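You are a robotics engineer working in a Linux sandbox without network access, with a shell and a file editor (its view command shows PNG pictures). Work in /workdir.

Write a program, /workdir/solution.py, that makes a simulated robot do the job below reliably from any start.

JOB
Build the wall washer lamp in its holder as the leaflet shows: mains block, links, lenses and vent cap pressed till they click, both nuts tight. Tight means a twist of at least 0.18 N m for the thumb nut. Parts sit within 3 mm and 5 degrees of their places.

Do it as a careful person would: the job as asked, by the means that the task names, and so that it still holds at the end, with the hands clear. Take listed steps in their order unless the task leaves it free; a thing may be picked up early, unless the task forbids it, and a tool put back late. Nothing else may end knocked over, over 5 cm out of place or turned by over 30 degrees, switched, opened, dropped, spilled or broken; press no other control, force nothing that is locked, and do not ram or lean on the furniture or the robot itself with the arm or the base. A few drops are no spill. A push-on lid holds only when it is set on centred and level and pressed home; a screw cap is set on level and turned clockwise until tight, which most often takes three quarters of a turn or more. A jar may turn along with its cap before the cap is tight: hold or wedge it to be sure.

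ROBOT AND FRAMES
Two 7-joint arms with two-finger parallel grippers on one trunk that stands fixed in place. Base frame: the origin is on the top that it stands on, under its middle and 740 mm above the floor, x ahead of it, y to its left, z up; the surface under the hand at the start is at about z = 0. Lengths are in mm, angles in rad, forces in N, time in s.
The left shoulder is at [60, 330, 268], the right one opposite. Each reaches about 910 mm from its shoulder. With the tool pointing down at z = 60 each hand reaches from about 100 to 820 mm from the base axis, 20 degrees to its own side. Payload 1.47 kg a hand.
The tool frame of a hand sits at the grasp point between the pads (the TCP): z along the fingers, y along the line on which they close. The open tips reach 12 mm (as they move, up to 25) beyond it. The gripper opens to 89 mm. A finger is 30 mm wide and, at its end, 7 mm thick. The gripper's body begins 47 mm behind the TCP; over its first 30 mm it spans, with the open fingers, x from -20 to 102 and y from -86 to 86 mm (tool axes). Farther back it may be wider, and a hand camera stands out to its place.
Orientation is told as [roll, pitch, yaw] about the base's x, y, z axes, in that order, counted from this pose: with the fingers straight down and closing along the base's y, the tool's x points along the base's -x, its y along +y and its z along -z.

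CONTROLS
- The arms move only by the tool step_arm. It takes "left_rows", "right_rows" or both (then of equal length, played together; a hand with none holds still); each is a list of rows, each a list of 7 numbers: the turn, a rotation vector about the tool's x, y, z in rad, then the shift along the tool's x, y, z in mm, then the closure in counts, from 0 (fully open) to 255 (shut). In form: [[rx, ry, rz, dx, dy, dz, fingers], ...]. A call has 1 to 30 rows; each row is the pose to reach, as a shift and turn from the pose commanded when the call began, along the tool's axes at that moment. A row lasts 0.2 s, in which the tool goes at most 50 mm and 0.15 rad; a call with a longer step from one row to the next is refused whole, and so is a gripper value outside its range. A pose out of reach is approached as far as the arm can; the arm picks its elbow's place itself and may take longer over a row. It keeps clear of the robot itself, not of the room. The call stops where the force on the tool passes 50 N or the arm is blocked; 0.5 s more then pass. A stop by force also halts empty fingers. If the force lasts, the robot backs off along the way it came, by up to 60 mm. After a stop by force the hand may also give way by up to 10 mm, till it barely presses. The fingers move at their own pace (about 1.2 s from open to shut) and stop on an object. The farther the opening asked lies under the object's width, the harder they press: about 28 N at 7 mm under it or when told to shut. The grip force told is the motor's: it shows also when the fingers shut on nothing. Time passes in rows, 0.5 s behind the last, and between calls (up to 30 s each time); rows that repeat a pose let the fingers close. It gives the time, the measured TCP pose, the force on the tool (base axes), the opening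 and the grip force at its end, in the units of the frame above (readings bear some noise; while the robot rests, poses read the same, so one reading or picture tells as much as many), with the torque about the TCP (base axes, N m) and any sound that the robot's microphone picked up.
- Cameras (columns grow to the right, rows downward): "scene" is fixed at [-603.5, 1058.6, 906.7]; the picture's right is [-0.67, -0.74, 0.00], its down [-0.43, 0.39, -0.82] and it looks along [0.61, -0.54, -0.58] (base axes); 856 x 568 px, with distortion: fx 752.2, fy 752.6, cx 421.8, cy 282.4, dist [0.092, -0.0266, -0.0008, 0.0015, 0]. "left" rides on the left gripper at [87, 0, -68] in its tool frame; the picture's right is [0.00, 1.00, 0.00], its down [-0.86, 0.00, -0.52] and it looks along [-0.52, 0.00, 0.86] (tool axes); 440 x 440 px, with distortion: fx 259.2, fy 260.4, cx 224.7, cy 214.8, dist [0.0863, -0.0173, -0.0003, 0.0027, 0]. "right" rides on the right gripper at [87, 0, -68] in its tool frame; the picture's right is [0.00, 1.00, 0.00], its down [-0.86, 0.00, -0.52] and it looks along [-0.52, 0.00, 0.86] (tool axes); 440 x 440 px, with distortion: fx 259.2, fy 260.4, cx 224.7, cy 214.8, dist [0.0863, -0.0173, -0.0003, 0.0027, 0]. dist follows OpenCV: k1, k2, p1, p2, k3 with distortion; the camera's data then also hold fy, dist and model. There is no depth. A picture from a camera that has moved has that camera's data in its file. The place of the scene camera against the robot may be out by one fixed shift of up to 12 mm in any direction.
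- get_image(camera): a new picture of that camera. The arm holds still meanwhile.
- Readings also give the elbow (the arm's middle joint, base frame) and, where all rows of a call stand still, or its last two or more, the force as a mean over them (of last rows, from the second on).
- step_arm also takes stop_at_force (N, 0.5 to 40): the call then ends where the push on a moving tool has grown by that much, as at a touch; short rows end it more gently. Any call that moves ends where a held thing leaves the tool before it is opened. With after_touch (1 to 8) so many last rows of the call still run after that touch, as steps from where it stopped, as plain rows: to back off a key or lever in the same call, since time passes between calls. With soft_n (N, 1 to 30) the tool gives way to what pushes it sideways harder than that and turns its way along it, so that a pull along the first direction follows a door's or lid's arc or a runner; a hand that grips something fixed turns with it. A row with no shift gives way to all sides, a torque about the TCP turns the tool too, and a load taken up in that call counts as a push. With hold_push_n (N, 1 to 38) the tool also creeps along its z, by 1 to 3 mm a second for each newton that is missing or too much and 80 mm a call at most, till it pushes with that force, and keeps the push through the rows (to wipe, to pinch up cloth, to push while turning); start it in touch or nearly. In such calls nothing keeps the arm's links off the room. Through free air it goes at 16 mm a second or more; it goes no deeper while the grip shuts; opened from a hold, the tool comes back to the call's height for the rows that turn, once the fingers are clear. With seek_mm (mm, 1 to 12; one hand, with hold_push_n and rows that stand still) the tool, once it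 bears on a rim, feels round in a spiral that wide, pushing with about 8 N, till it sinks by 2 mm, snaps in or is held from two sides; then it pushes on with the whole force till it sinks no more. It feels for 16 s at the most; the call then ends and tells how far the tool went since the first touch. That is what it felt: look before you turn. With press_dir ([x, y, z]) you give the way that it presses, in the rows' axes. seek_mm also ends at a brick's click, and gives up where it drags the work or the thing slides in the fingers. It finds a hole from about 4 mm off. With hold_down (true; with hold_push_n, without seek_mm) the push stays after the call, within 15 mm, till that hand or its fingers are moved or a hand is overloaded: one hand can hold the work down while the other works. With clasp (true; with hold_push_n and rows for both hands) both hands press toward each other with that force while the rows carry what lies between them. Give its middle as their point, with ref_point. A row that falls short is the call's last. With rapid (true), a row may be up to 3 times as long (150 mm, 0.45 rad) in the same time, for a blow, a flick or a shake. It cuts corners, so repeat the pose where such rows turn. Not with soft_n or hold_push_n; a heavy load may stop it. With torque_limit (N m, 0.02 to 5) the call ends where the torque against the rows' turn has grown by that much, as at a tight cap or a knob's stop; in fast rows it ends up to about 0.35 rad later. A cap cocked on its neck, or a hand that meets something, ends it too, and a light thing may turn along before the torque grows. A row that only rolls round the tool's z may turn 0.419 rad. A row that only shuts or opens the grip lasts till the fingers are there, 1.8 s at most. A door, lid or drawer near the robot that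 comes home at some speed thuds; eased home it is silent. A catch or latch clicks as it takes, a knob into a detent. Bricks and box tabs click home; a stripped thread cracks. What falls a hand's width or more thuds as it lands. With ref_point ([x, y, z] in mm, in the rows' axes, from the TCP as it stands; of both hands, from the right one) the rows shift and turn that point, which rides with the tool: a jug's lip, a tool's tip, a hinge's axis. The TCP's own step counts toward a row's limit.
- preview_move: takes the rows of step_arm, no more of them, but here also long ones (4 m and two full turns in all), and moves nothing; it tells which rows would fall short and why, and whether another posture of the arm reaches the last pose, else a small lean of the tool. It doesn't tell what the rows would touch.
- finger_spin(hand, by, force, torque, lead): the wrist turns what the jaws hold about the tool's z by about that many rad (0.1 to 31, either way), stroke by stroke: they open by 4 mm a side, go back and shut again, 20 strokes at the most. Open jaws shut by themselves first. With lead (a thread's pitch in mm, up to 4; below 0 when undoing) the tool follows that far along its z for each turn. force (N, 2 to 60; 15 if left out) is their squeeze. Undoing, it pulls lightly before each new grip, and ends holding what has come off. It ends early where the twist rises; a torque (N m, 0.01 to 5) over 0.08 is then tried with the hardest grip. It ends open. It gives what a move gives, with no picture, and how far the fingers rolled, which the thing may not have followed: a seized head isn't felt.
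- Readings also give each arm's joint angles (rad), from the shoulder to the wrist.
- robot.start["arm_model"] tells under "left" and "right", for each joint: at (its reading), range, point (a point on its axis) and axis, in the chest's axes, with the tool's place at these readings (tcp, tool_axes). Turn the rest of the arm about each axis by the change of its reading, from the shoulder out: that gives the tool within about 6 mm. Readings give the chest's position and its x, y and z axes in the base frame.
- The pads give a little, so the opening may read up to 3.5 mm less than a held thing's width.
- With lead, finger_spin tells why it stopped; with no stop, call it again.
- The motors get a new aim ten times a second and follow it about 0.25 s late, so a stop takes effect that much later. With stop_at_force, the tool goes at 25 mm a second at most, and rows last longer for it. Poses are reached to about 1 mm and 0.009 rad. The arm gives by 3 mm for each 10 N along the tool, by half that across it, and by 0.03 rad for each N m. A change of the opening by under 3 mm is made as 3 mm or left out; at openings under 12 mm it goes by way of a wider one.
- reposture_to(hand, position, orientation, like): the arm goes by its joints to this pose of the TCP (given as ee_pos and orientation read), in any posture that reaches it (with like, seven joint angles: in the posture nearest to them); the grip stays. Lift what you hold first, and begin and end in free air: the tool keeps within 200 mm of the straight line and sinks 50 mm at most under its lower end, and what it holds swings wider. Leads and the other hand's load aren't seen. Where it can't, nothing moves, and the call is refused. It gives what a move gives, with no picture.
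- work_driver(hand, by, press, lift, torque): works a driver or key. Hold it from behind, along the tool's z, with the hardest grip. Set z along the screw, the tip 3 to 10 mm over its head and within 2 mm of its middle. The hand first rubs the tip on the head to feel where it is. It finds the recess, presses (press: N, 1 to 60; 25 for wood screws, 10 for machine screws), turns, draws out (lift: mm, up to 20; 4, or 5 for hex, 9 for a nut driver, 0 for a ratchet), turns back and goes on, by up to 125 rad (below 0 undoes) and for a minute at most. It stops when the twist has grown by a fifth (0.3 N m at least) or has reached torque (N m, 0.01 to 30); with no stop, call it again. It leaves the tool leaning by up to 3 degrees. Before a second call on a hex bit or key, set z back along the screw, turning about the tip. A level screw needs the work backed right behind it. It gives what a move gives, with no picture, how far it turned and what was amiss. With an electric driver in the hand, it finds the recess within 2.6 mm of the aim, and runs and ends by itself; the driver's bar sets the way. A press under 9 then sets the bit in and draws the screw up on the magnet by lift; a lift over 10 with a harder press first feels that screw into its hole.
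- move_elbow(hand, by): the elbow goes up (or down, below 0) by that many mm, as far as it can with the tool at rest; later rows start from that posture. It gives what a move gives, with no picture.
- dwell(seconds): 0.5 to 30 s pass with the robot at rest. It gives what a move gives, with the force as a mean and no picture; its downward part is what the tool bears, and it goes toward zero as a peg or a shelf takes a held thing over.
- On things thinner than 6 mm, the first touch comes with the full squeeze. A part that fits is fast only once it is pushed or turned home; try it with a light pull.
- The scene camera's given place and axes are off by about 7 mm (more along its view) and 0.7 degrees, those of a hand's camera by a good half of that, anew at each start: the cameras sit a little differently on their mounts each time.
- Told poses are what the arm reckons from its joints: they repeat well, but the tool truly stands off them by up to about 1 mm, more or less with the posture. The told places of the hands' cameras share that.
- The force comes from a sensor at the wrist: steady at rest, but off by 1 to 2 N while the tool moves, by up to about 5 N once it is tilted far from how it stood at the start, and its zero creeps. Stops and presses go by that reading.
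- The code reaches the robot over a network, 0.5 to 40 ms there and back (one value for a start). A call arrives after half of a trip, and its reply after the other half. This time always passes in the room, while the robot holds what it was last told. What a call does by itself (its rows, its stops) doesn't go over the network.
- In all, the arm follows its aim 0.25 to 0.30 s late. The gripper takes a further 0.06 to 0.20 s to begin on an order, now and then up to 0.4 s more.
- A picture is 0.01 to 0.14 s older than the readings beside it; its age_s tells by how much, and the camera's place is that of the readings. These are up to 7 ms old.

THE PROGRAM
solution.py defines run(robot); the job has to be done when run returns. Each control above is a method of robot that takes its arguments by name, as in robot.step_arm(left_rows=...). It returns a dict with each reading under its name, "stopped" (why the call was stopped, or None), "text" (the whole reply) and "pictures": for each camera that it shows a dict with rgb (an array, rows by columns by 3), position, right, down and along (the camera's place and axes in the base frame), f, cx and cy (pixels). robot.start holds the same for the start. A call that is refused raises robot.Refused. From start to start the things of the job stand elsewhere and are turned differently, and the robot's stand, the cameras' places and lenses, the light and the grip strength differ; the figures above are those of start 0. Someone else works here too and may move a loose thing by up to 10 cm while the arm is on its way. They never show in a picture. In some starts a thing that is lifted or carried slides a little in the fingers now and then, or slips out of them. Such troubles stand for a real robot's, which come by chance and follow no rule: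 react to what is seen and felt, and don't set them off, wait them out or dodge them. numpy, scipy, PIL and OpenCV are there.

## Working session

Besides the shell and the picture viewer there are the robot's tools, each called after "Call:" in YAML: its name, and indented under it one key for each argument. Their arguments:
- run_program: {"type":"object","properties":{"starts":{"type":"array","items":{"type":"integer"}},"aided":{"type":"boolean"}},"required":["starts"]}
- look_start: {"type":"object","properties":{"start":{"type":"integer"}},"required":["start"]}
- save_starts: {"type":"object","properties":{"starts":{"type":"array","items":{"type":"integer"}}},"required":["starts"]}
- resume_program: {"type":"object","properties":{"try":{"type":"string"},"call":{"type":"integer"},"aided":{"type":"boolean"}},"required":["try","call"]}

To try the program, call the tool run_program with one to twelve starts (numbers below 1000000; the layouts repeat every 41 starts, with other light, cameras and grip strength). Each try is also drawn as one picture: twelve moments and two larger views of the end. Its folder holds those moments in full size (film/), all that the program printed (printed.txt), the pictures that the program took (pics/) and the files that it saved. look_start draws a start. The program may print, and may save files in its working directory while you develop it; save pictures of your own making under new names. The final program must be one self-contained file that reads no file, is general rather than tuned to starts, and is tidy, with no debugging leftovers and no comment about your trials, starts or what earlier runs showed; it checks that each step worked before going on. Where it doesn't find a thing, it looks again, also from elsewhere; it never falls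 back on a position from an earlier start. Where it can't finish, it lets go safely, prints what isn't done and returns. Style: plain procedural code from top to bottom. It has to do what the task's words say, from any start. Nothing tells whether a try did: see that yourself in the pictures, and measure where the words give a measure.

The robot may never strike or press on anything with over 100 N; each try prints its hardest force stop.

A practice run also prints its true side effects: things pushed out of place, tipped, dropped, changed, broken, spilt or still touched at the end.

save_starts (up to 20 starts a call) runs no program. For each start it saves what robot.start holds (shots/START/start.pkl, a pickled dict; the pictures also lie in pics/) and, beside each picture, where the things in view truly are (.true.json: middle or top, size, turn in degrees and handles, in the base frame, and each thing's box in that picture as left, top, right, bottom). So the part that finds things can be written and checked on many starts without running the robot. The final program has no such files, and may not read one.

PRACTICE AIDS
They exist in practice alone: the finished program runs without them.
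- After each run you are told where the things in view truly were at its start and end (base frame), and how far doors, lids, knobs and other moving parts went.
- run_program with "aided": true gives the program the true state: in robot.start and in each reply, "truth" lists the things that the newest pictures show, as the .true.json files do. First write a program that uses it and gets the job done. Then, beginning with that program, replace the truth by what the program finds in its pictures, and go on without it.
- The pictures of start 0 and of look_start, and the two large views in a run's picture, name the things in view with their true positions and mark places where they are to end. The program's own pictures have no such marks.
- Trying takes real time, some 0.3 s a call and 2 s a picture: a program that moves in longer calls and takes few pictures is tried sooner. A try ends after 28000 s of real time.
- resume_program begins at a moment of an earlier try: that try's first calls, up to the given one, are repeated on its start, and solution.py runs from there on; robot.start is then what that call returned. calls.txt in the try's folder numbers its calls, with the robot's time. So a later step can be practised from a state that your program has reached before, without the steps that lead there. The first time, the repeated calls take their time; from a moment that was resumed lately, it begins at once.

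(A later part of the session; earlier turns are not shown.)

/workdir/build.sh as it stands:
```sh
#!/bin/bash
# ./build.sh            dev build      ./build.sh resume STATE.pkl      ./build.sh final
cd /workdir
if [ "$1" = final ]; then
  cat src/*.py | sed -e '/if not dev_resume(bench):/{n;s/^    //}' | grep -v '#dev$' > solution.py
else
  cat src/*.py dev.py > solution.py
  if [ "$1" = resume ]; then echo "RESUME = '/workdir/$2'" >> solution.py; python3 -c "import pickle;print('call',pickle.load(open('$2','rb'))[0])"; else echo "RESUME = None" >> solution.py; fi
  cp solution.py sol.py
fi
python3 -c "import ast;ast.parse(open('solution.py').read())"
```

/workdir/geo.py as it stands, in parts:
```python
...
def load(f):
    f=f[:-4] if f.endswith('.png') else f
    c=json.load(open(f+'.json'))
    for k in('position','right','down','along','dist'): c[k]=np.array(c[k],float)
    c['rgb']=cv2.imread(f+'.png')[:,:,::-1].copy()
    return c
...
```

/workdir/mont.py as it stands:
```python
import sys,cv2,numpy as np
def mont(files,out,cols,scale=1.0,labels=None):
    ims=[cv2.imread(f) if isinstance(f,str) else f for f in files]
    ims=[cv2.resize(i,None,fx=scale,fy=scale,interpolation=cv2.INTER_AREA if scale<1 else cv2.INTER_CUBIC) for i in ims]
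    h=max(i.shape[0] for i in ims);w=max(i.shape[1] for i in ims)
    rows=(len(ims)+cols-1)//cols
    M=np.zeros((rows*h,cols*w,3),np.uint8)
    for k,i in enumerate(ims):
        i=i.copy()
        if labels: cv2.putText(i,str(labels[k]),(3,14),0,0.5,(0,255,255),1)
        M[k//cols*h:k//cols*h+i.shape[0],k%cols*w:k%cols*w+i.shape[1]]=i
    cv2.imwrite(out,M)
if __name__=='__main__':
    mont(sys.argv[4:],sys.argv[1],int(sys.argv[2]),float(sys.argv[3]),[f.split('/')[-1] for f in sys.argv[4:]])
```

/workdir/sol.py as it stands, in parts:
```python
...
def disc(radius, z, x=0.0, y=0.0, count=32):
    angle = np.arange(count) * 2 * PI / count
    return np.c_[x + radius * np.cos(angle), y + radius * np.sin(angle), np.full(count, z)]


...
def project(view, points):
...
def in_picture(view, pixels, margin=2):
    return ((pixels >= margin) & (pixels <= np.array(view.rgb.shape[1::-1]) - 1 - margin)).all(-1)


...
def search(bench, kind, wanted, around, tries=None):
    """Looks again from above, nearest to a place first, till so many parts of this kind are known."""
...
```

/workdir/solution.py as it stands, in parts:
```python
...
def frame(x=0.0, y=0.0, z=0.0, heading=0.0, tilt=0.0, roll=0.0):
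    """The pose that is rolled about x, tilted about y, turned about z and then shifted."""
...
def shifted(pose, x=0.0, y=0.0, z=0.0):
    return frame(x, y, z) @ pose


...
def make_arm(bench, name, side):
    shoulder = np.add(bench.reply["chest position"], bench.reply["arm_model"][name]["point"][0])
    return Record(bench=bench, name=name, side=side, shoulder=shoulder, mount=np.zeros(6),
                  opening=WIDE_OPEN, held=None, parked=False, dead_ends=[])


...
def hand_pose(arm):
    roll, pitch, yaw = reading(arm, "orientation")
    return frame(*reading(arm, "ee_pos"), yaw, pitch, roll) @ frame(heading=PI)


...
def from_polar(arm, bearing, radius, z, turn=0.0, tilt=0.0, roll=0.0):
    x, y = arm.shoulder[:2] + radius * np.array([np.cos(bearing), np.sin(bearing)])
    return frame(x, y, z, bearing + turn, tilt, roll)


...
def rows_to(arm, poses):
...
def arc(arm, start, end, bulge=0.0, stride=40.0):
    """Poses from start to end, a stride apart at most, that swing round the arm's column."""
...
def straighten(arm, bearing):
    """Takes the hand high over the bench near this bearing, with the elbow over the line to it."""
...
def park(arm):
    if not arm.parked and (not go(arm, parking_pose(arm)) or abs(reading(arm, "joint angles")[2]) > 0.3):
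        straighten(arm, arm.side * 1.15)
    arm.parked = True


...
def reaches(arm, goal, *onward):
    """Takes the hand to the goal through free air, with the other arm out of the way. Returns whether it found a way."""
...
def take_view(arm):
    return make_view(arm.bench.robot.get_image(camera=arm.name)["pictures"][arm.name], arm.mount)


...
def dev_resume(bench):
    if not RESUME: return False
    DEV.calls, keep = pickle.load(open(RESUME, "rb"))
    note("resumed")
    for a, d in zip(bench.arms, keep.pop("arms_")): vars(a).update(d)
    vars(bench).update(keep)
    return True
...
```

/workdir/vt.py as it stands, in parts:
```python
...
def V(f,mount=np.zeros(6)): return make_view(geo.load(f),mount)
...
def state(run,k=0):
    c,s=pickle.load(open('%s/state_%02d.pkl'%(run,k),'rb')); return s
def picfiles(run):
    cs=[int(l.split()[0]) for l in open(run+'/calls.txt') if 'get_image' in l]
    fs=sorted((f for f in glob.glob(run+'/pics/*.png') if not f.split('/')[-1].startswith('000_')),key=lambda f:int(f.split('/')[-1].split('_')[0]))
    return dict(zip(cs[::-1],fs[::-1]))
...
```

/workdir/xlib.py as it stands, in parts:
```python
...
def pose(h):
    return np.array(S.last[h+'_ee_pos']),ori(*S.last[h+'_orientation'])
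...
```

View /workdir/v/a.png

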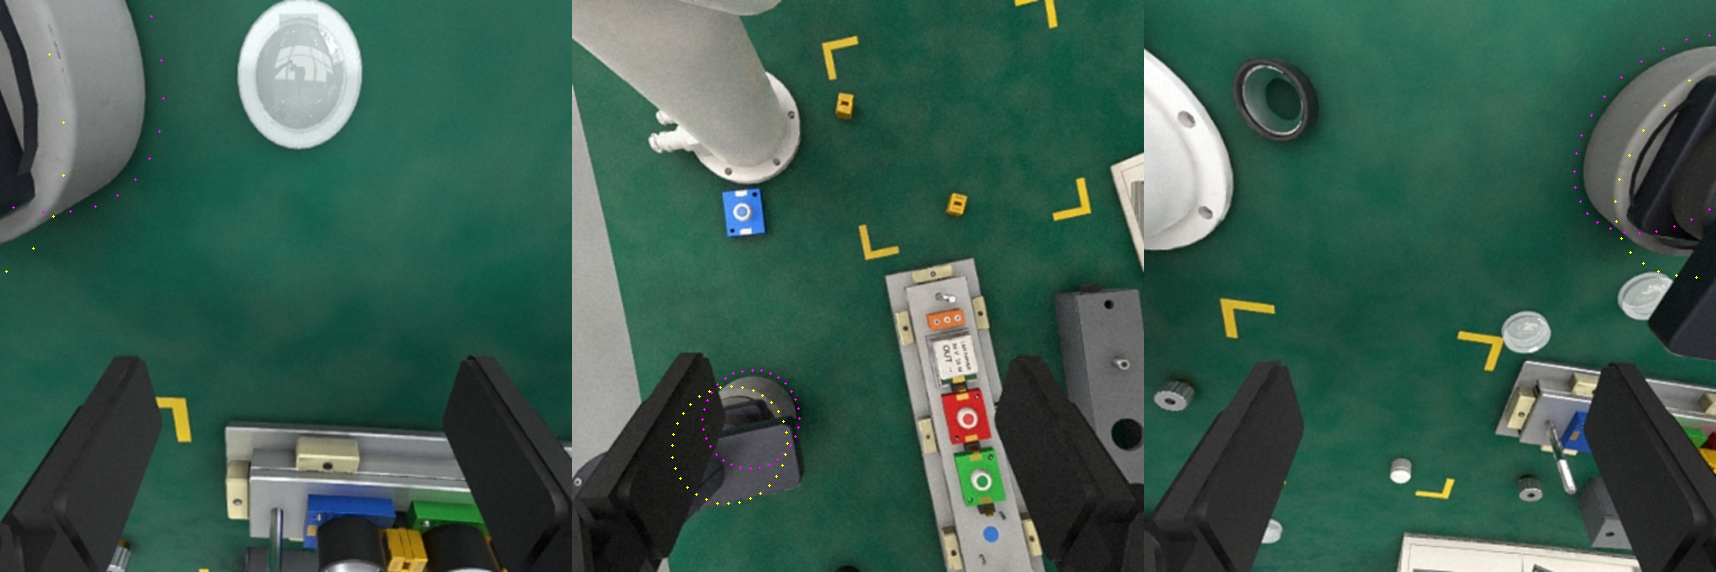

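```bash
cd /workdir && python3 -c "
from vt import *
ims=[]
fs=[]
for n in range(40):
    f='shots/%d/pics/000_scene.png'%n
    v=V(f); p=project(v,np.array([[0,0,0],[0,0,250]]))
    if in_picture(v,p,40).all(): fs.append((np.degrees(np.arctan2(v.pose[1,3],v.pose[0,3])).round(),n))
print(sorted(fs))
fs=sorted(fs); pick=[fs[int(i)][1] for i in np.linspace(0,len(fs)-1,4)]
for n in pick:
    f='shots/%d/pics/000_scene.png'%n; v=V(f); c=project(v,np.array([0,0,110])); r=110; k=420/(2*r)
    M=np.array([[k,0,210-k*c[0]],[0,k,210-k*c[1]]]); im=cv2.warpAffine(cv2.imread(f),M,(420,420),flags=cv2.INTER_CUBIC)
    def d(P,col):
        for p in (project(v,P)-c)*k+210: cv2.circle(im,tuple(p.astype(int)),1,col,-1)
    d(disc(48,0),(255,0,255)); d(np.c_[np.zeros(15),np.zeros(15),np.arange(15)*25.],(0,255,255)); d(np.c_[np.arange(-6,7)*25.,np.zeros(13),np.full(13,75)],(0,0,255))
    cv2.putText(im,'%d %s'%(n,v.pose[:3,3].round()),(3,14),0,0.45,(255,255,0),1); ims.append(im)
cv2.imwrite('v/a.png',np.hstack(ims))
"
```

```text
[(np.float64(-166.0), 30), (np.float64(-153.0), 10), (np.float64(-145.0), 25), (np.float64(-140.0), 39), (np.float64(-135.0), 16), (np.float64(-134.0), 6), (np.float64(-128.0), 1), (np.float64(-121.0), 3), (np.float64(-106.0), 28), (np.float64(-100.0), 21), (np.float64(-89.0), 20), (np.float64(-86.0), 18), (np.float64(-80.0), 11), (np.float64(-58.0), 22), (np.float64(-40.0), 37), (np.float64(34.0), 27), (np.float64(49.0), 24), (np.float64(78.0), 4), (np.float64(82.0), 23), (np.float64(84.0), 33), (np.float64(87.0), 35), (np.float64(90.0), 26), (np.float64(92.0), 12), (np.float64(92.0), 31), (np.float64(93.0), 5), (np.float64(104.0), 38), (np.float64(107.0), 7), (np.float64(107.0), 15), (np.float64(113.0), 2), (np.float64(120.0), 0), (np.float64(122.0), 19), (np.float64(124.0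), 34), (np.float64(153.0), 8), (np.float64(156.0), 13), (np.float64(168.0), 9), (np.float64(170.0), 32), (np.float64(171.0), 29), (np.float64(174.0), 14), (np.float64(174.0), 36)]
```

View /workdir/v/a.png

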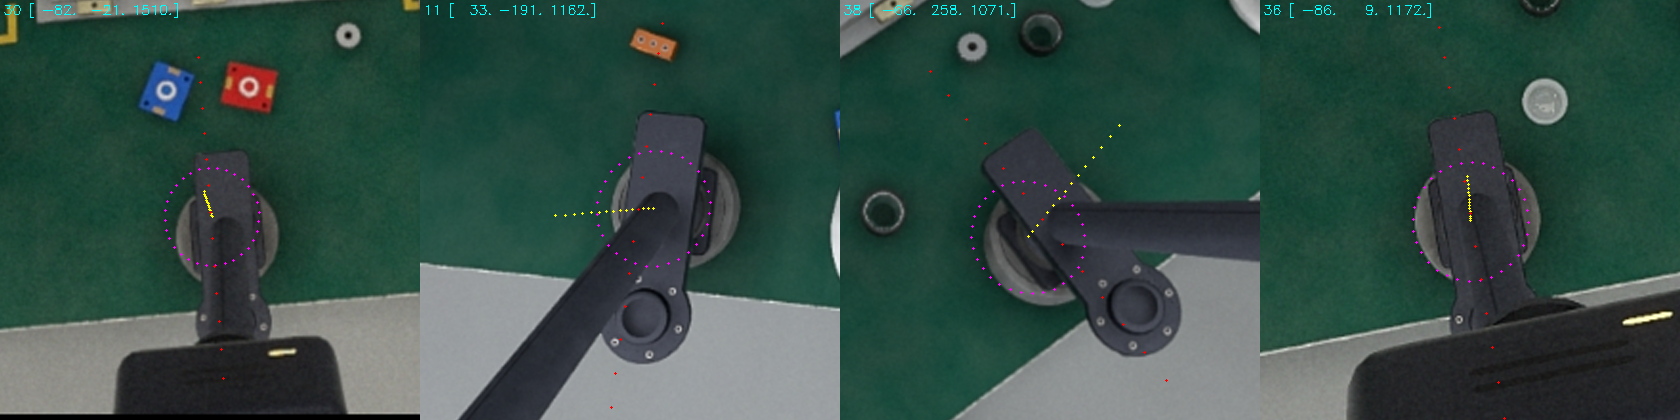

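```bash
cd /workdir && cat > allpos.py <<'EOF'
from vt import *
import ast
def layout(n):
    T={}
    for f in glob.glob('shots/%d/pics/*.true.json'%n):
        for t in json.load(open(f))['things']: T[(t['name'],tuple(t['centre'][:2]))]=t
    return list(T.values())
if __name__=='__main__':
    im=np.full((760,1700,3),255,np.uint8); P=lambda x,y:(int(850-y),int(660-x))
    for c,r in (((0,0),50),((60,330),63),((60,-330),63)): cv2.circle(im,P(*c),r,(0,0,0),1)
    near=[]
    for n in range(40):
        for t in layout(n):
            if 'finned' in t['name'] or 'holder' in t['name'] or 'leaflet' in t['name']: continue
            x,y=t['centre'][:2]; cv2.circle(im,P(x,y),3,(0,0,255) if any(k in t['name'] for k in ('driver','module','link','mains')) else (255,0,0),-1)
            d=[np.hypot(x,y),np.hypot(x-60,abs(y)-330)]
            if d[0]<125 or d[1]<112 or x<55: near.append((n,t['name'].split()[-1],int(x),int(y),int(t['yaw']),int(d[0]),int(d[1])))
    print(len(near)); print(near)
    cv2.imwrite('v/a.png',cv2.resize(im,None,fx=.7,fy=.7,interpolation=cv2.INTER_AREA))
    M=pickle.load(open('shots/10/start.pkl','rb'))['arm_model']; print(M['left']['range'])
EOF
python3 allpos.py
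```

```text
33
[(2, 'lens', 121, 7, 35, 121, 328), (4, 'lens', 113, -29, -104, 116, 305), (4, 'link', 113, 264, 128, 287, 84), (7, 'reflector', 117, 13, 50, 117, 322), (8, 'reflector', 47, -147, -103, 154, 183), (9, 'lens', 116, -33, -15, 120, 302), (10, 'lens', 75, -223, -135, 235, 108), (10, 'lens', 71, -95, 132, 118, 235), (10, 'lens', 2, 101, 48, 101, 236), (12, 'module', 47, 537, 145, 539, 207), (13, 'reflector', 93, -223, -97, 241, 111), (15, 'module', 104, 43, -154, 112, 290), (15, 'module', 39, 235, 85, 238, 97), (15, 'nut', 9, -200, -176, 200, 139), (17, 'module', 30, 571, -26, 571, 242), (17, 'lens', 63, 225, -17, 233, 105), (18, 'reflector', 91, -60, 146, 109, 271), (19, 'driver', 43, 508, 2, 509, 178), (19, 'link', 147, 364, -141, 392, 93), (23, 'lens', 71, -67, -111, 97, 263), (24, 'module', 162, 359, 116, 393, 106), (24, 'reflector', 72, -227, 43, 238, 103), (25, 'driver', 111, 28, 124, 114, 306), (27, 'reflector', 17, -231, -2, 231, 107), (27, 'lens', 99, 35, -86, 105, 297), (32, 'lens', 93, 21, 73, 95, 310), (32, 'lens', 136, -251, 149, 285, 109), (34, 'module', 103, 41, -172, 110, 292), (34, 'lens', 148, -284, 178, 320, 99), (35, 'lens', 14, -157, 126, 157, 179), (35, 'nut', 95, 4, 72, 95, 327), (36, 'lens', 87, -74, -172, 114, 257), (37, 'module', 95, 416, -175, 426, 92)]
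[[-3.05433, 3.05433], [-2.02458, 2.05949], [-3.05433, 3.05433], [-0.05236, 3.15905], [-3.05433, 3.05433], [-1.65806, 3.10669], [-3.05433, 3.05433]]
```

View /workdir/v/a.png

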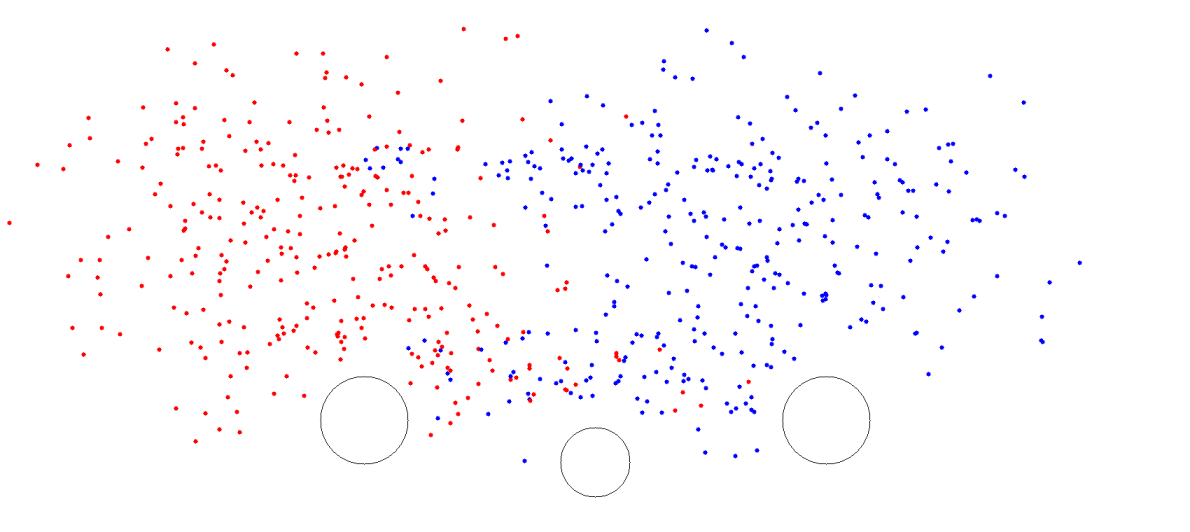

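```bash
cd /workdir && grep -n -B14 'has no free way' runs/025_start4/log.txt | cut -c1-260 | head -24; echo; grep -n -A14 'relay reflector' runs/025_start27/log.txt | cut -c1-230 | sed -n 1,30p; echo; grep -A6 DROP runs/025_start13/log.txt | cut -c1-250
```

```text
105-379 536 gripped 16.10 24.90 [-0.08 -0.57 -0.36] | off [0.1 0.  0. ] turn -1 tilt 0
106-384 543 hover 0 (0 0 0) 0 | off [ 0.5  0.6 -0.2] turn -1 tilt 0
107-391 552 poke 0 4 [-0.65 -0.32  7.4 ] -0.04 
108-392 555 poke 0 10 [ 0.05 -0.72  1.8 ] -0.04 
109-393 556 press 12 [285.7  83.7  64.2] 
110-394 559 press 20 [285.7  84.   62.8] heard: snap
111-397 561 check link True | off [-0.1 -0.3  0. ] turn -0 tilt 0
112-397 561 checkpoint 7 real 514
113-397 561 relay link left [111.97 262.98] 29.79 16.00
114-400 565 looked link [111.97 262.98] (([111.91 264.55] 0.00 1.00 | off [-1.1 -0.5  0. ] turn 1 tilt 0)) (1.00)
115-400 565 straighten left [ 0.51 -1.22  0.64  2.75  0.59  1.54  1.13]
116-404 572 preview [-0.9  92.43 30.68 -0.01  0.52 -0.  ] the arm would meet the robot's body; short by 15.0 mm and 0.017 rad; no clear posture reaches the last pose from here; it does with the tool turned by [-0.052, -0.244, -0.087] rad about the base axes)
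117-405 572 preview [-0.9  92.43 30.68 -0.01  0.52 -0.  ] the arm would meet the robot's body; short by 12.0 mm and 0.017 rad; no clear posture reaches the last pose from here; it does with the tool turned by [-0.052, -0.244, -0.087] rad about the base axes)
118-406 572 preview [-0.9  92.43 30.68 -0.01  0.52 -0.  ] the arm would meet the robot's body; short by 15.0 mm and 0.035 rad; no clear posture reaches the last pose from here; it does with the tool turned by [-0.052, -0.244, -0.087] rad about the base axes)
119:406 572 TROUBLE the left hand has no free way

147:528 769 relay reflector right [  20.1  -230.86] 29.79 38.00
148-528 769 straighten right [ 0.96  0.2   0.23  2.22 -0.07  0.73 -0.33]
149-534 777 looked reflector [  20.1  -230.86] (([  16.7  -231.35] 0.00 0.75 | off [0.3 0.4 0. ] turn 0 tilt 0)) (0.75)
150-538 783 pregrasp [ 0.62 -0.98] 0.89 54 29.77
151-541 788 gripped 36.90 27.20 [-0.42  0.   -0.09] | off [ 0.2 -0.7 -0. ] turn 0 tilt 1
152-545 796 put [-0.5  0.3  0. ] [18.92 29.79] [ 1.74 -0.32  0.5   3.01  0.09  0.93 -0.25]
153:547 799 relay reflector right [  16.27 -230.93] 29.79 38.00
154-550 802 looked reflector [  16.27 -230.93] (([  15.87 -231.85] 0.00 0.78 | off [0.1 0.8 0. ] turn 0 tilt 0)) (0.78)
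155-554 808 pregrasp [0.82 0.12] 0.88 54 29.77
156-557 813 gripped 36.90 27.50 [ 0.07  0.5  -0.46] | off [-0.3  0.5  0. ] turn 0 tilt 0
157-561 822 put [-0.4  0.1 -0.2] [18.31 29.68] [ 1.75 -0.33  0.5   3.02  0.09  0.93 -0.24]
158:563 825 relay reflector right [  15.84 -231.38] 29.79 38.00
159-566 828 looked reflector [  15.84 -231.38] (([  15.33 -231.25] 0.00 0.79 | off [-0.3  0.2  0. ] turn 0 tilt 0)) (0.79)
160-570 833 pregrasp [ 0.52 -0.74] 0.90 54 29.77
161-575 840 gripped 36.90 28.10 [-0.38 -0.16 -0.22] | off [-0.2 -0.6  0. ] turn 0 tilt 0
162-579 849 put [0.  0.  0.1] [17.85 29.91] [ 1.75 -0.32  0.5   3.01  0.08  0.93 -0.23]
163:581 852 relay reflector right [  15.17 -231.37] 29.79 38.00
164-584 855 looked reflector [  15.17 -231.37] (([  15.02 -231.55] 0.00 0.81 | off [-0.   0.6  0. ] turn 0 tilt 0)) (0.81)
165-588 860 pregrasp [ 0.46 -0.81] 0.90 54 29.77
166-591 865 gripped 36.90 27.60 [-0.21  0.19  0.53] | off [-0.2  0.4  0. ] turn 0 tilt 0
167-595 874 put [ 0.2  0.5 -0.5] [18.25 29.68] [ 1.73 -0.32  0.52  3.01  0.09  0.93 -0.25]
168:597 877 relay reflector right [  15.4  -230.92] 29.79 38.00
169-600 880 looked reflector [  15.4  -230.92] (([  15.53 -231.48] 0.00 0.76 | off [0.5 0.5 0. ] turn 0 tilt 0)) (0.76)
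170-604 885 pregrasp [ 0.57 -0.42] 0.87 54 29.77
171-607 890 gripped 36.90 28.40 [ 0.06 -0.38 -0.16] | off [-0.3 -0.3 -0. ] turn 0 tilt 0
172-611 899 put [ 0.4  0.1 -0.3] [17.93 29.79] [ 1.74 -0.32  0.51  3.01  0.09  0.93 -0.24]
173:613 902 relay reflector right [  15.65 -231.65] 29.79 38.00
174-616 905 looked reflector [  15.65 -231.65] (([  15.42 -231.9 ] 0.00 0.78 | off [ 0.6 -0.1  0. ] turn 0 tilt 0)) (0.78)
175-620 910 pregrasp [ 0.79 -0.59] 0.90 54 29.77
176-623 916 gripped 36.90 27.30 [ 0.09 -0.15 -0.22] | off [-0.3  0.   0. ] turn 0 tilt 0

192 272 DROP red module [250.7  79.4 130.8] 34.40 stopped in row 5 (right hand): the held thing left the tool; the commanded pose is now the measured one
192 272 TROUBLE the red module left the fingers
195 274 search red module 0 1 ([212.12 171.44   7.  ])
198 278 identify red module ((0 0.11) (180 0.66) (90 0.11) (90 0.14))
198 278 looked red module [212.12 171.44] (([213.48 169.68] 180.00 0.66 | off [-0.6 -0.5  0. ] turn 0 tilt 180)) (0.66)
198 278 TROUBLE the red module is out of reach
201 282 search red module 0 1 ([214.1  170.94   7.  ])
```

```bash
cd /workdir && cat > exp6.py <<'EOF'
def _run(robot):
    b = Record(robot=robot, reply=robot.start, heard="", lamp=None, loose=[], built=[], lost=None, searches=0)
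    b.arms = [make_arm(b, "left", 1), make_arm(b, "right", -1)]
    dev_resume(b); L,R=b.arms
    park(R); park(L); out=[]
    for bearing,r,z,t in ((-1.0,300,260,-0.3),(-1.3,240,200,-0.3),(-1.0,420,200,-0.2)):
        p=from_polar(L,bearing,r,z,-0.6 if r>400 else 0,t); 
        if reaches(L,p): take_view(L)
    park(L); R.parked=False
    for bearing,r,z,t in ((1.0,300,260,-0.3),(1.3,240,200,-0.3)):
        if reaches(R,from_polar(R,bearing,r,z,0,t)): take_view(R)
    park(R)
    straighten(L,-0.8); here=hand_pose(L)
    def probe(tag,a,c):
        hi=shifted(a,z=130); pre=arc(L,here,hi); pre=[pre[len(pre)//3],pre[2*len(pre)//3],hi]
        poses=pre+[shifted(a,*((c-a[:3,3])*t)) for t in np.linspace(0,1,26)]
        try: text=robot.preview_move(**rows_to(L,poses))["text"]
        except robot.Refused as e: text='REFUSED '+str(e)
        out.append((tag,L.opening,poses,text))
    for op in (32,58):
        L.opening=op
        for tilt in (0,15,30,45,60):
            for turn in (0,0.5,1.0,1.57,2.2,-1.0):
                r0=215-2*tilt*np.cos(turn)
                probe(('col',tilt,turn),from_polar(L,-0.8,r0,30,turn,np.radians(tilt)),from_polar(L,-0.8,r0-125,30)[:3,3])
    L.opening=54
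    for az in (0,25,50,75,100):
        d=np.array([np.cos(np.radians(az)),np.sin(np.radians(az)),0])
        for tilt in (0,15,30,45):
            for dh in (-90,-60,-30,0,30,60):
                probe(('mast',az,tilt,dh),frame(*(185*d+[0,0,30]),np.radians(az+dh),np.radians(tilt)),60*d+[0,0,30])
    pickle.dump(out,open('probes.pkl','wb'))
EOF
./build.sh resume runs/025_start10/state_00.pkl && cat exp6.py >> solution.py
```

```text
call 73
```

Call:
resume_program:
  try: "025_start10"
  call: 73

```text
start 10: the program ran to its end; ended at 125 s after 206 calls; force stops 0; side effects: none; picture: runs/026_start10/film.png
truly, at the start (base frame, mm): led driver middle [154.0, 731.0, 11.0], turned -31.0 degrees; led module middle [322.0, 696.0, 7.0], turned -52.0 degrees; reflector middle [467.0, -81.0, 10.0], turned -155.0 degrees; led module middle [201.0, 523.0, 7.0], turned -100.0 degrees; reflector middle [259.0, -31.0, 10.0], turned 68.0 degrees; led module middle [369.0, 574.0, 7.0], turned 136.0 degrees; reflector middle [118.0, 207.0, 10.0], turned 89.0 degrees; lamp cover middle [384.0, 232.0, 26.0], turned 85.0 degrees; mains block middle [445.0, 500.0, 9.0], turned -145.0 degrees; collimator lens middle [75.0, -223.0, 8.0], turned -135.0 degrees; bridge link middle [307.0, 357.0, 7.0], turned 2.0 degrees; collimator lens middle [71.0, -95.0, 8.0], turned 132.0 degrees; bridge link middle [322.0, 470.0, 7.0], turned 136.0 degrees; collimator lens middle [2.0, 101.0, 8.0], turned 48.0 degrees; thumb nut middle [340.0, -24.0, 9.0], turned 105.0 degrees; thumb nut middle [203.0, -121.0, 9.0], turned -39.0 degrees
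truly, at the end (base frame, mm): led driver middle [154.0, 731.0, 11.0], turned -31.0 degrees; reflector middle [467.0, -81.0, 10.0], turned -155.0 degrees; led module middle [201.0, 523.0, 7.0], turned -100.0 degrees; reflector middle [259.0, -31.0, 10.0], turned 68.0 degrees; led module middle [369.0, 574.0, 7.0], turned 136.0 degrees; reflector middle [118.0, 207.0, 10.0], turned 89.0 degrees; lamp cover middle [384.0, 232.0, 26.0], turned 85.0 degrees; mains block middle [445.0, 500.0, 9.0], turned -145.0 degrees; collimator lens middle [75.0, -223.0, 8.0], turned -135.0 degrees; bridge link middle [307.0, 357.0, 7.0], turned 2.0 degrees; collimator lens middle [71.0, -95.0, 8.0], turned 132.0 degrees; bridge link middle [322.0, 470.0, 7.0], turned 136.0 degrees; collimator lens middle [2.0, 101.0, 8.0], turned 48.0 degrees; thumb nut middle [340.0, -24.0, 9.0], turned 105.0 degrees; thumb nut middle [203.0, -121.0, 9.0], turned -39.0 degrees; vent cap middle [339.0, -208.0, 8.0], turned 170.0 degrees
```

```bash
cd /workdir && cat > pr.py <<'EOF'
from vt import *
import collections
O=pickle.load(open(sys.argv[1] if len(sys.argv)>1 else 'runs/026_start10/probes.pkl','rb')) if False else None
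def parse(poses,text):
    m=re.search(r'fall short: row ([\d, ]+)\(row (\d+): ([^;)]*)',text)
    if not m: return None,('' if 'REFUSED' not in text else 'refused')
    return int(m.group(2))-1,m.group(3)
EOF
python3 - <<'EOF'
import sys; sys.path.insert(0,'/workdir')
from pr import *
O=pickle.load(open('runs/026_start10/probes.pkl','rb'))
print(O[0][3][-500:])
W={}
rows=collections.defaultdict(list)
for tag,op,poses,text in O:
    k,why=parse(poses,text); w=W.setdefault(why,chr(65+len(W)))
    last=poses[-1] if k is None else poses[max(k-1,0)]
    c=np.array([60,330]) if tag[0]=='col' else np.zeros(2)
    r=np.hypot(*(last[:2,3]-c))
    key=(tag[0],op,tag[1]) if tag[0]=='col' else (tag[0],tag[1],tag[2])
    rows[key].append('%s:%3d%s%s'%(tag[-1],r,w,'!' if k is not None and k<=3 else ' '))
print(W)
for k,v in rows.items(): print(k,' '.join(v))
r='runs/026_start10'; pf=picfiles(r); cs=sorted(pf)[-5:]
ims=[]
for c in cs:
    im=cv2.imread(pf[c]); ims.append(im); print(c,pf[c])
cv2.imwrite('v/a.png',np.hstack(ims))
EOF
```

```text
left hand would fall short: row 12, 13, 14, 15, 16, 17, 18, 19, 20, 21, 22, 23, 24, 25, 26, 27, 28, 29 (row 12: the arm would meet the robot's body; short by 5.0 mm and 0.0 rad; no clear posture reaches the last pose from here; it does with the tool turned by [0.0, 0.524, 0.0] rad about the base axes)
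{"the arm would meet the robot's body": 'A', 'joint 4 at its end (1 is at the shoulder': 'B', '': 'C', 'joint 2, 4 at its end (1 is at the shoulder': 'D', 'joint 4, 7 at its end (1 is at the shoulder': 'E', 'joint 1, 4 at its end (1 is at the shoulder': 'F'}
('col', 32, 0) 0:180A  0.5:180A  1.0:180A  1.57:180A  2.2:195A  -1.0:180A 
('col', 32, 15) 0:110A  0.5:113A  1.0:133A  1.57:165A  2.2:202B  -1.0:128B 
('col', 32, 30) 0: 85A  0.5:112A  1.0:127A  1.57:165A  2.2:210B  -1.0:122A 
('col', 32, 45) 0: 90A  0.5:116A  1.0:131A  1.57:160A  2.2:208A  -1.0:126A 
('col', 32, 60) 0: 90A  0.5:109A! 1.0:130A  1.57:150A  2.2:185A  -1.0:125A 
('col', 58, 0) 0:180A  0.5:180A  1.0:180A  1.57:180A  2.2:195A  -1.0:180A 
('col', 58, 15) 0:110A  0.5:113A  1.0:133A  1.57:165A  2.2:202B  -1.0:128B 
('col', 58, 30) 0: 85A  0.5:112A  1.0:127A  1.57:165A  2.2:210B  -1.0:122A 
('col', 58, 45) 0: 90A  0.5:116A  1.0:131A  1.57:160A  2.2:208A  -1.0:126A 
('col', 58, 60) 0: 90A  0.5:109A! 1.0:130A  1.57:150A  2.2:185A  -1.0:125A 
('mast', 0, 0) -90:115A  -60:105A  -30: 80A  0: 70A  30: 80A  60:105A 
('mast', 0, 15) -90:115A  -60:105A  -30: 80A  0: 60C  30: 80A  60:105A 
('mast', 0, 30) -90:110A  -60:105A  -30: 80A  0: 60C  30: 85A  60:105A 
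('mast', 0, 45) -90:110A  -60:105A  -30: 85A  0: 60C  30: 85A  60:105A 
('mast', 25, 0) -90:114A  -60:104A  -30: 80A  0: 70A  30: 80A  60:104A 
('mast', 25, 15) -90:114A  -60:104A  -30: 80A  0: 59C  30: 80A  60:104A 
('mast', 25, 30) -90:114A  -60:104A  -30: 84A  0: 59C  30: 84A  60:184A!
('mast', 25, 45) -90:114A  -60:104A  -30: 84A  0: 59C  30: 84A  60:215A!
('mast', 50, 0) -90:120A  -60:105A  -30: 80A  0: 75A  30: 80A  60:105A 
('mast', 50, 15) -90:114A  -60:105A  -30: 80A  0:185A! 30:185A! 60:185D!
('mast', 50, 30) -90:114A  -60:110A  -30: 84A  0:185D! 30:199A! 60:199D!
('mast', 50, 45) -90:114A  -60:105A  -30: 84A  0:170A  30:199A! 60:198D!
('mast', 75, 0) -90:185A! -60:185D! -30:185E! 0:161A! 30:161A! 60:185D!
('mast', 75, 15) -90:185A! -60:185A! -30:185D! 0:161A! 30:161A! 60:185D!
('mast', 75, 30) -90:114A  -60:162A! -30:161D! 0:161A! 30:161A! 60:161A!
('mast', 75, 45) -90:114A  -60:162A! -30:162D! 0:161A! 30:161A! 60:161A!
('mast', 100, 0) -90:185A! -60:185A! -30:185A! 0: 80A  30: 80A  60:105A 
('mast', 100, 15) -90:185D! -60:118A! -30:115A! 0:185F! 30:185F! 60:105A 
('mast', 100, 30) -90:118A! -60:122A! -30:115F! 0:115F! 30:185F! 60:161A!
('mast', 100, 45) -90:118D! -60:125A! -30:116F! 0:115F! 30:185A! 60:161A!
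78 runs/026_start10/pics/094_left.png
81 runs/026_start10/pics/098_left.png
84 runs/026_start10/pics/101_left.png
90 runs/026_start10/pics/108_right.png
93 runs/026_start10/pics/112_right.png
```

View /workdir/v/a.png

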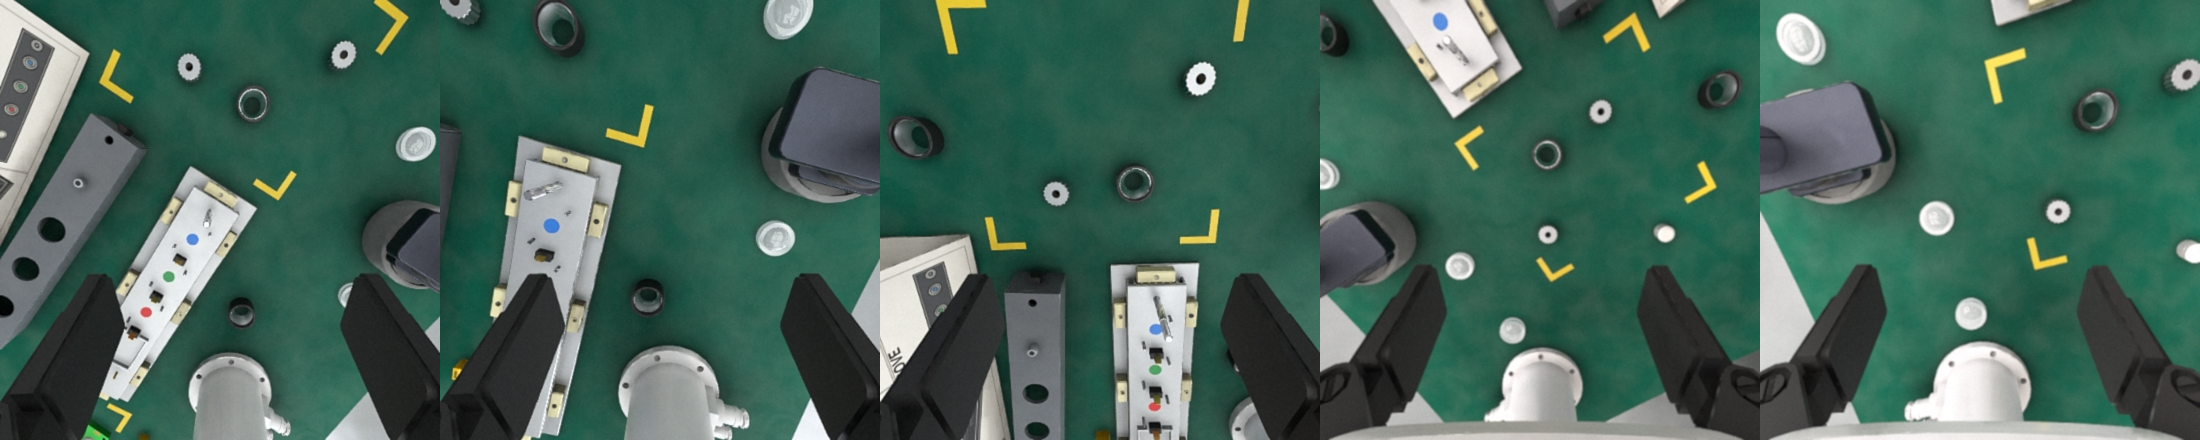

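```bash
cd /workdir && cat > mast.py <<'EOF'
from vt import *
import sys
r='runs/026_start10'; pf=picfiles(r)
X1,W,Z0,Z1,FH,LEAN,PX=map(float,sys.argv[1:8])
def draw(v,im,c,rad,size=480):
    k=size/(2*rad); M=np.array([[k,0,size/2-k*c[0]],[0,k,size/2-k*c[1]]]); im=cv2.warpAffine(im,M,(size,size),flags=cv2.INTER_CUBIC)
    im=(255*(im/255.)**0.6).astype(np.uint8)
    def d(P,col,closed=True): cv2.polylines(im,[((project(v,P)-c)*k+size/2).astype(np.int32)],closed,col,1,cv2.LINE_AA)
    d(disc(50,0),(255,0,255)); d(disc(50,FH),(255,0,255))
    for z in (Z0,Z1): d(np.array([[-115,W,z],[0,W,z],[X1,W,z],[X1,-W,z],[0,-W,z],[-115,-W,z]]),(0,255,255))
    t=np.linspace(0,600,13); d(np.c_[PX-t*np.tan(np.radians(LEAN)),0*t,Z1+t],(0,0,255),False)
    return im
ims=[]
for c in (81,93):
    a=state('runs/025_start10')['arms_'][0 if 'left' in pf[c] else 1]; v=V(pf[c],a['mount'])
    ims.append(draw(v,cv2.imread(pf[c]),project(v,np.array([25,0,60])),100))
for n in (0,11):
    f='shots/%d/pics/000_scene.png'%n; v=V(f); ims.append(draw(v,cv2.imread(f),project(v,np.array([-40,0,200])),170))
cv2.imwrite('v/a.png',np.hstack(ims))
EOF
python3 mast.py 70 27 75 95 45 20 0
```

```text
(no output)
```

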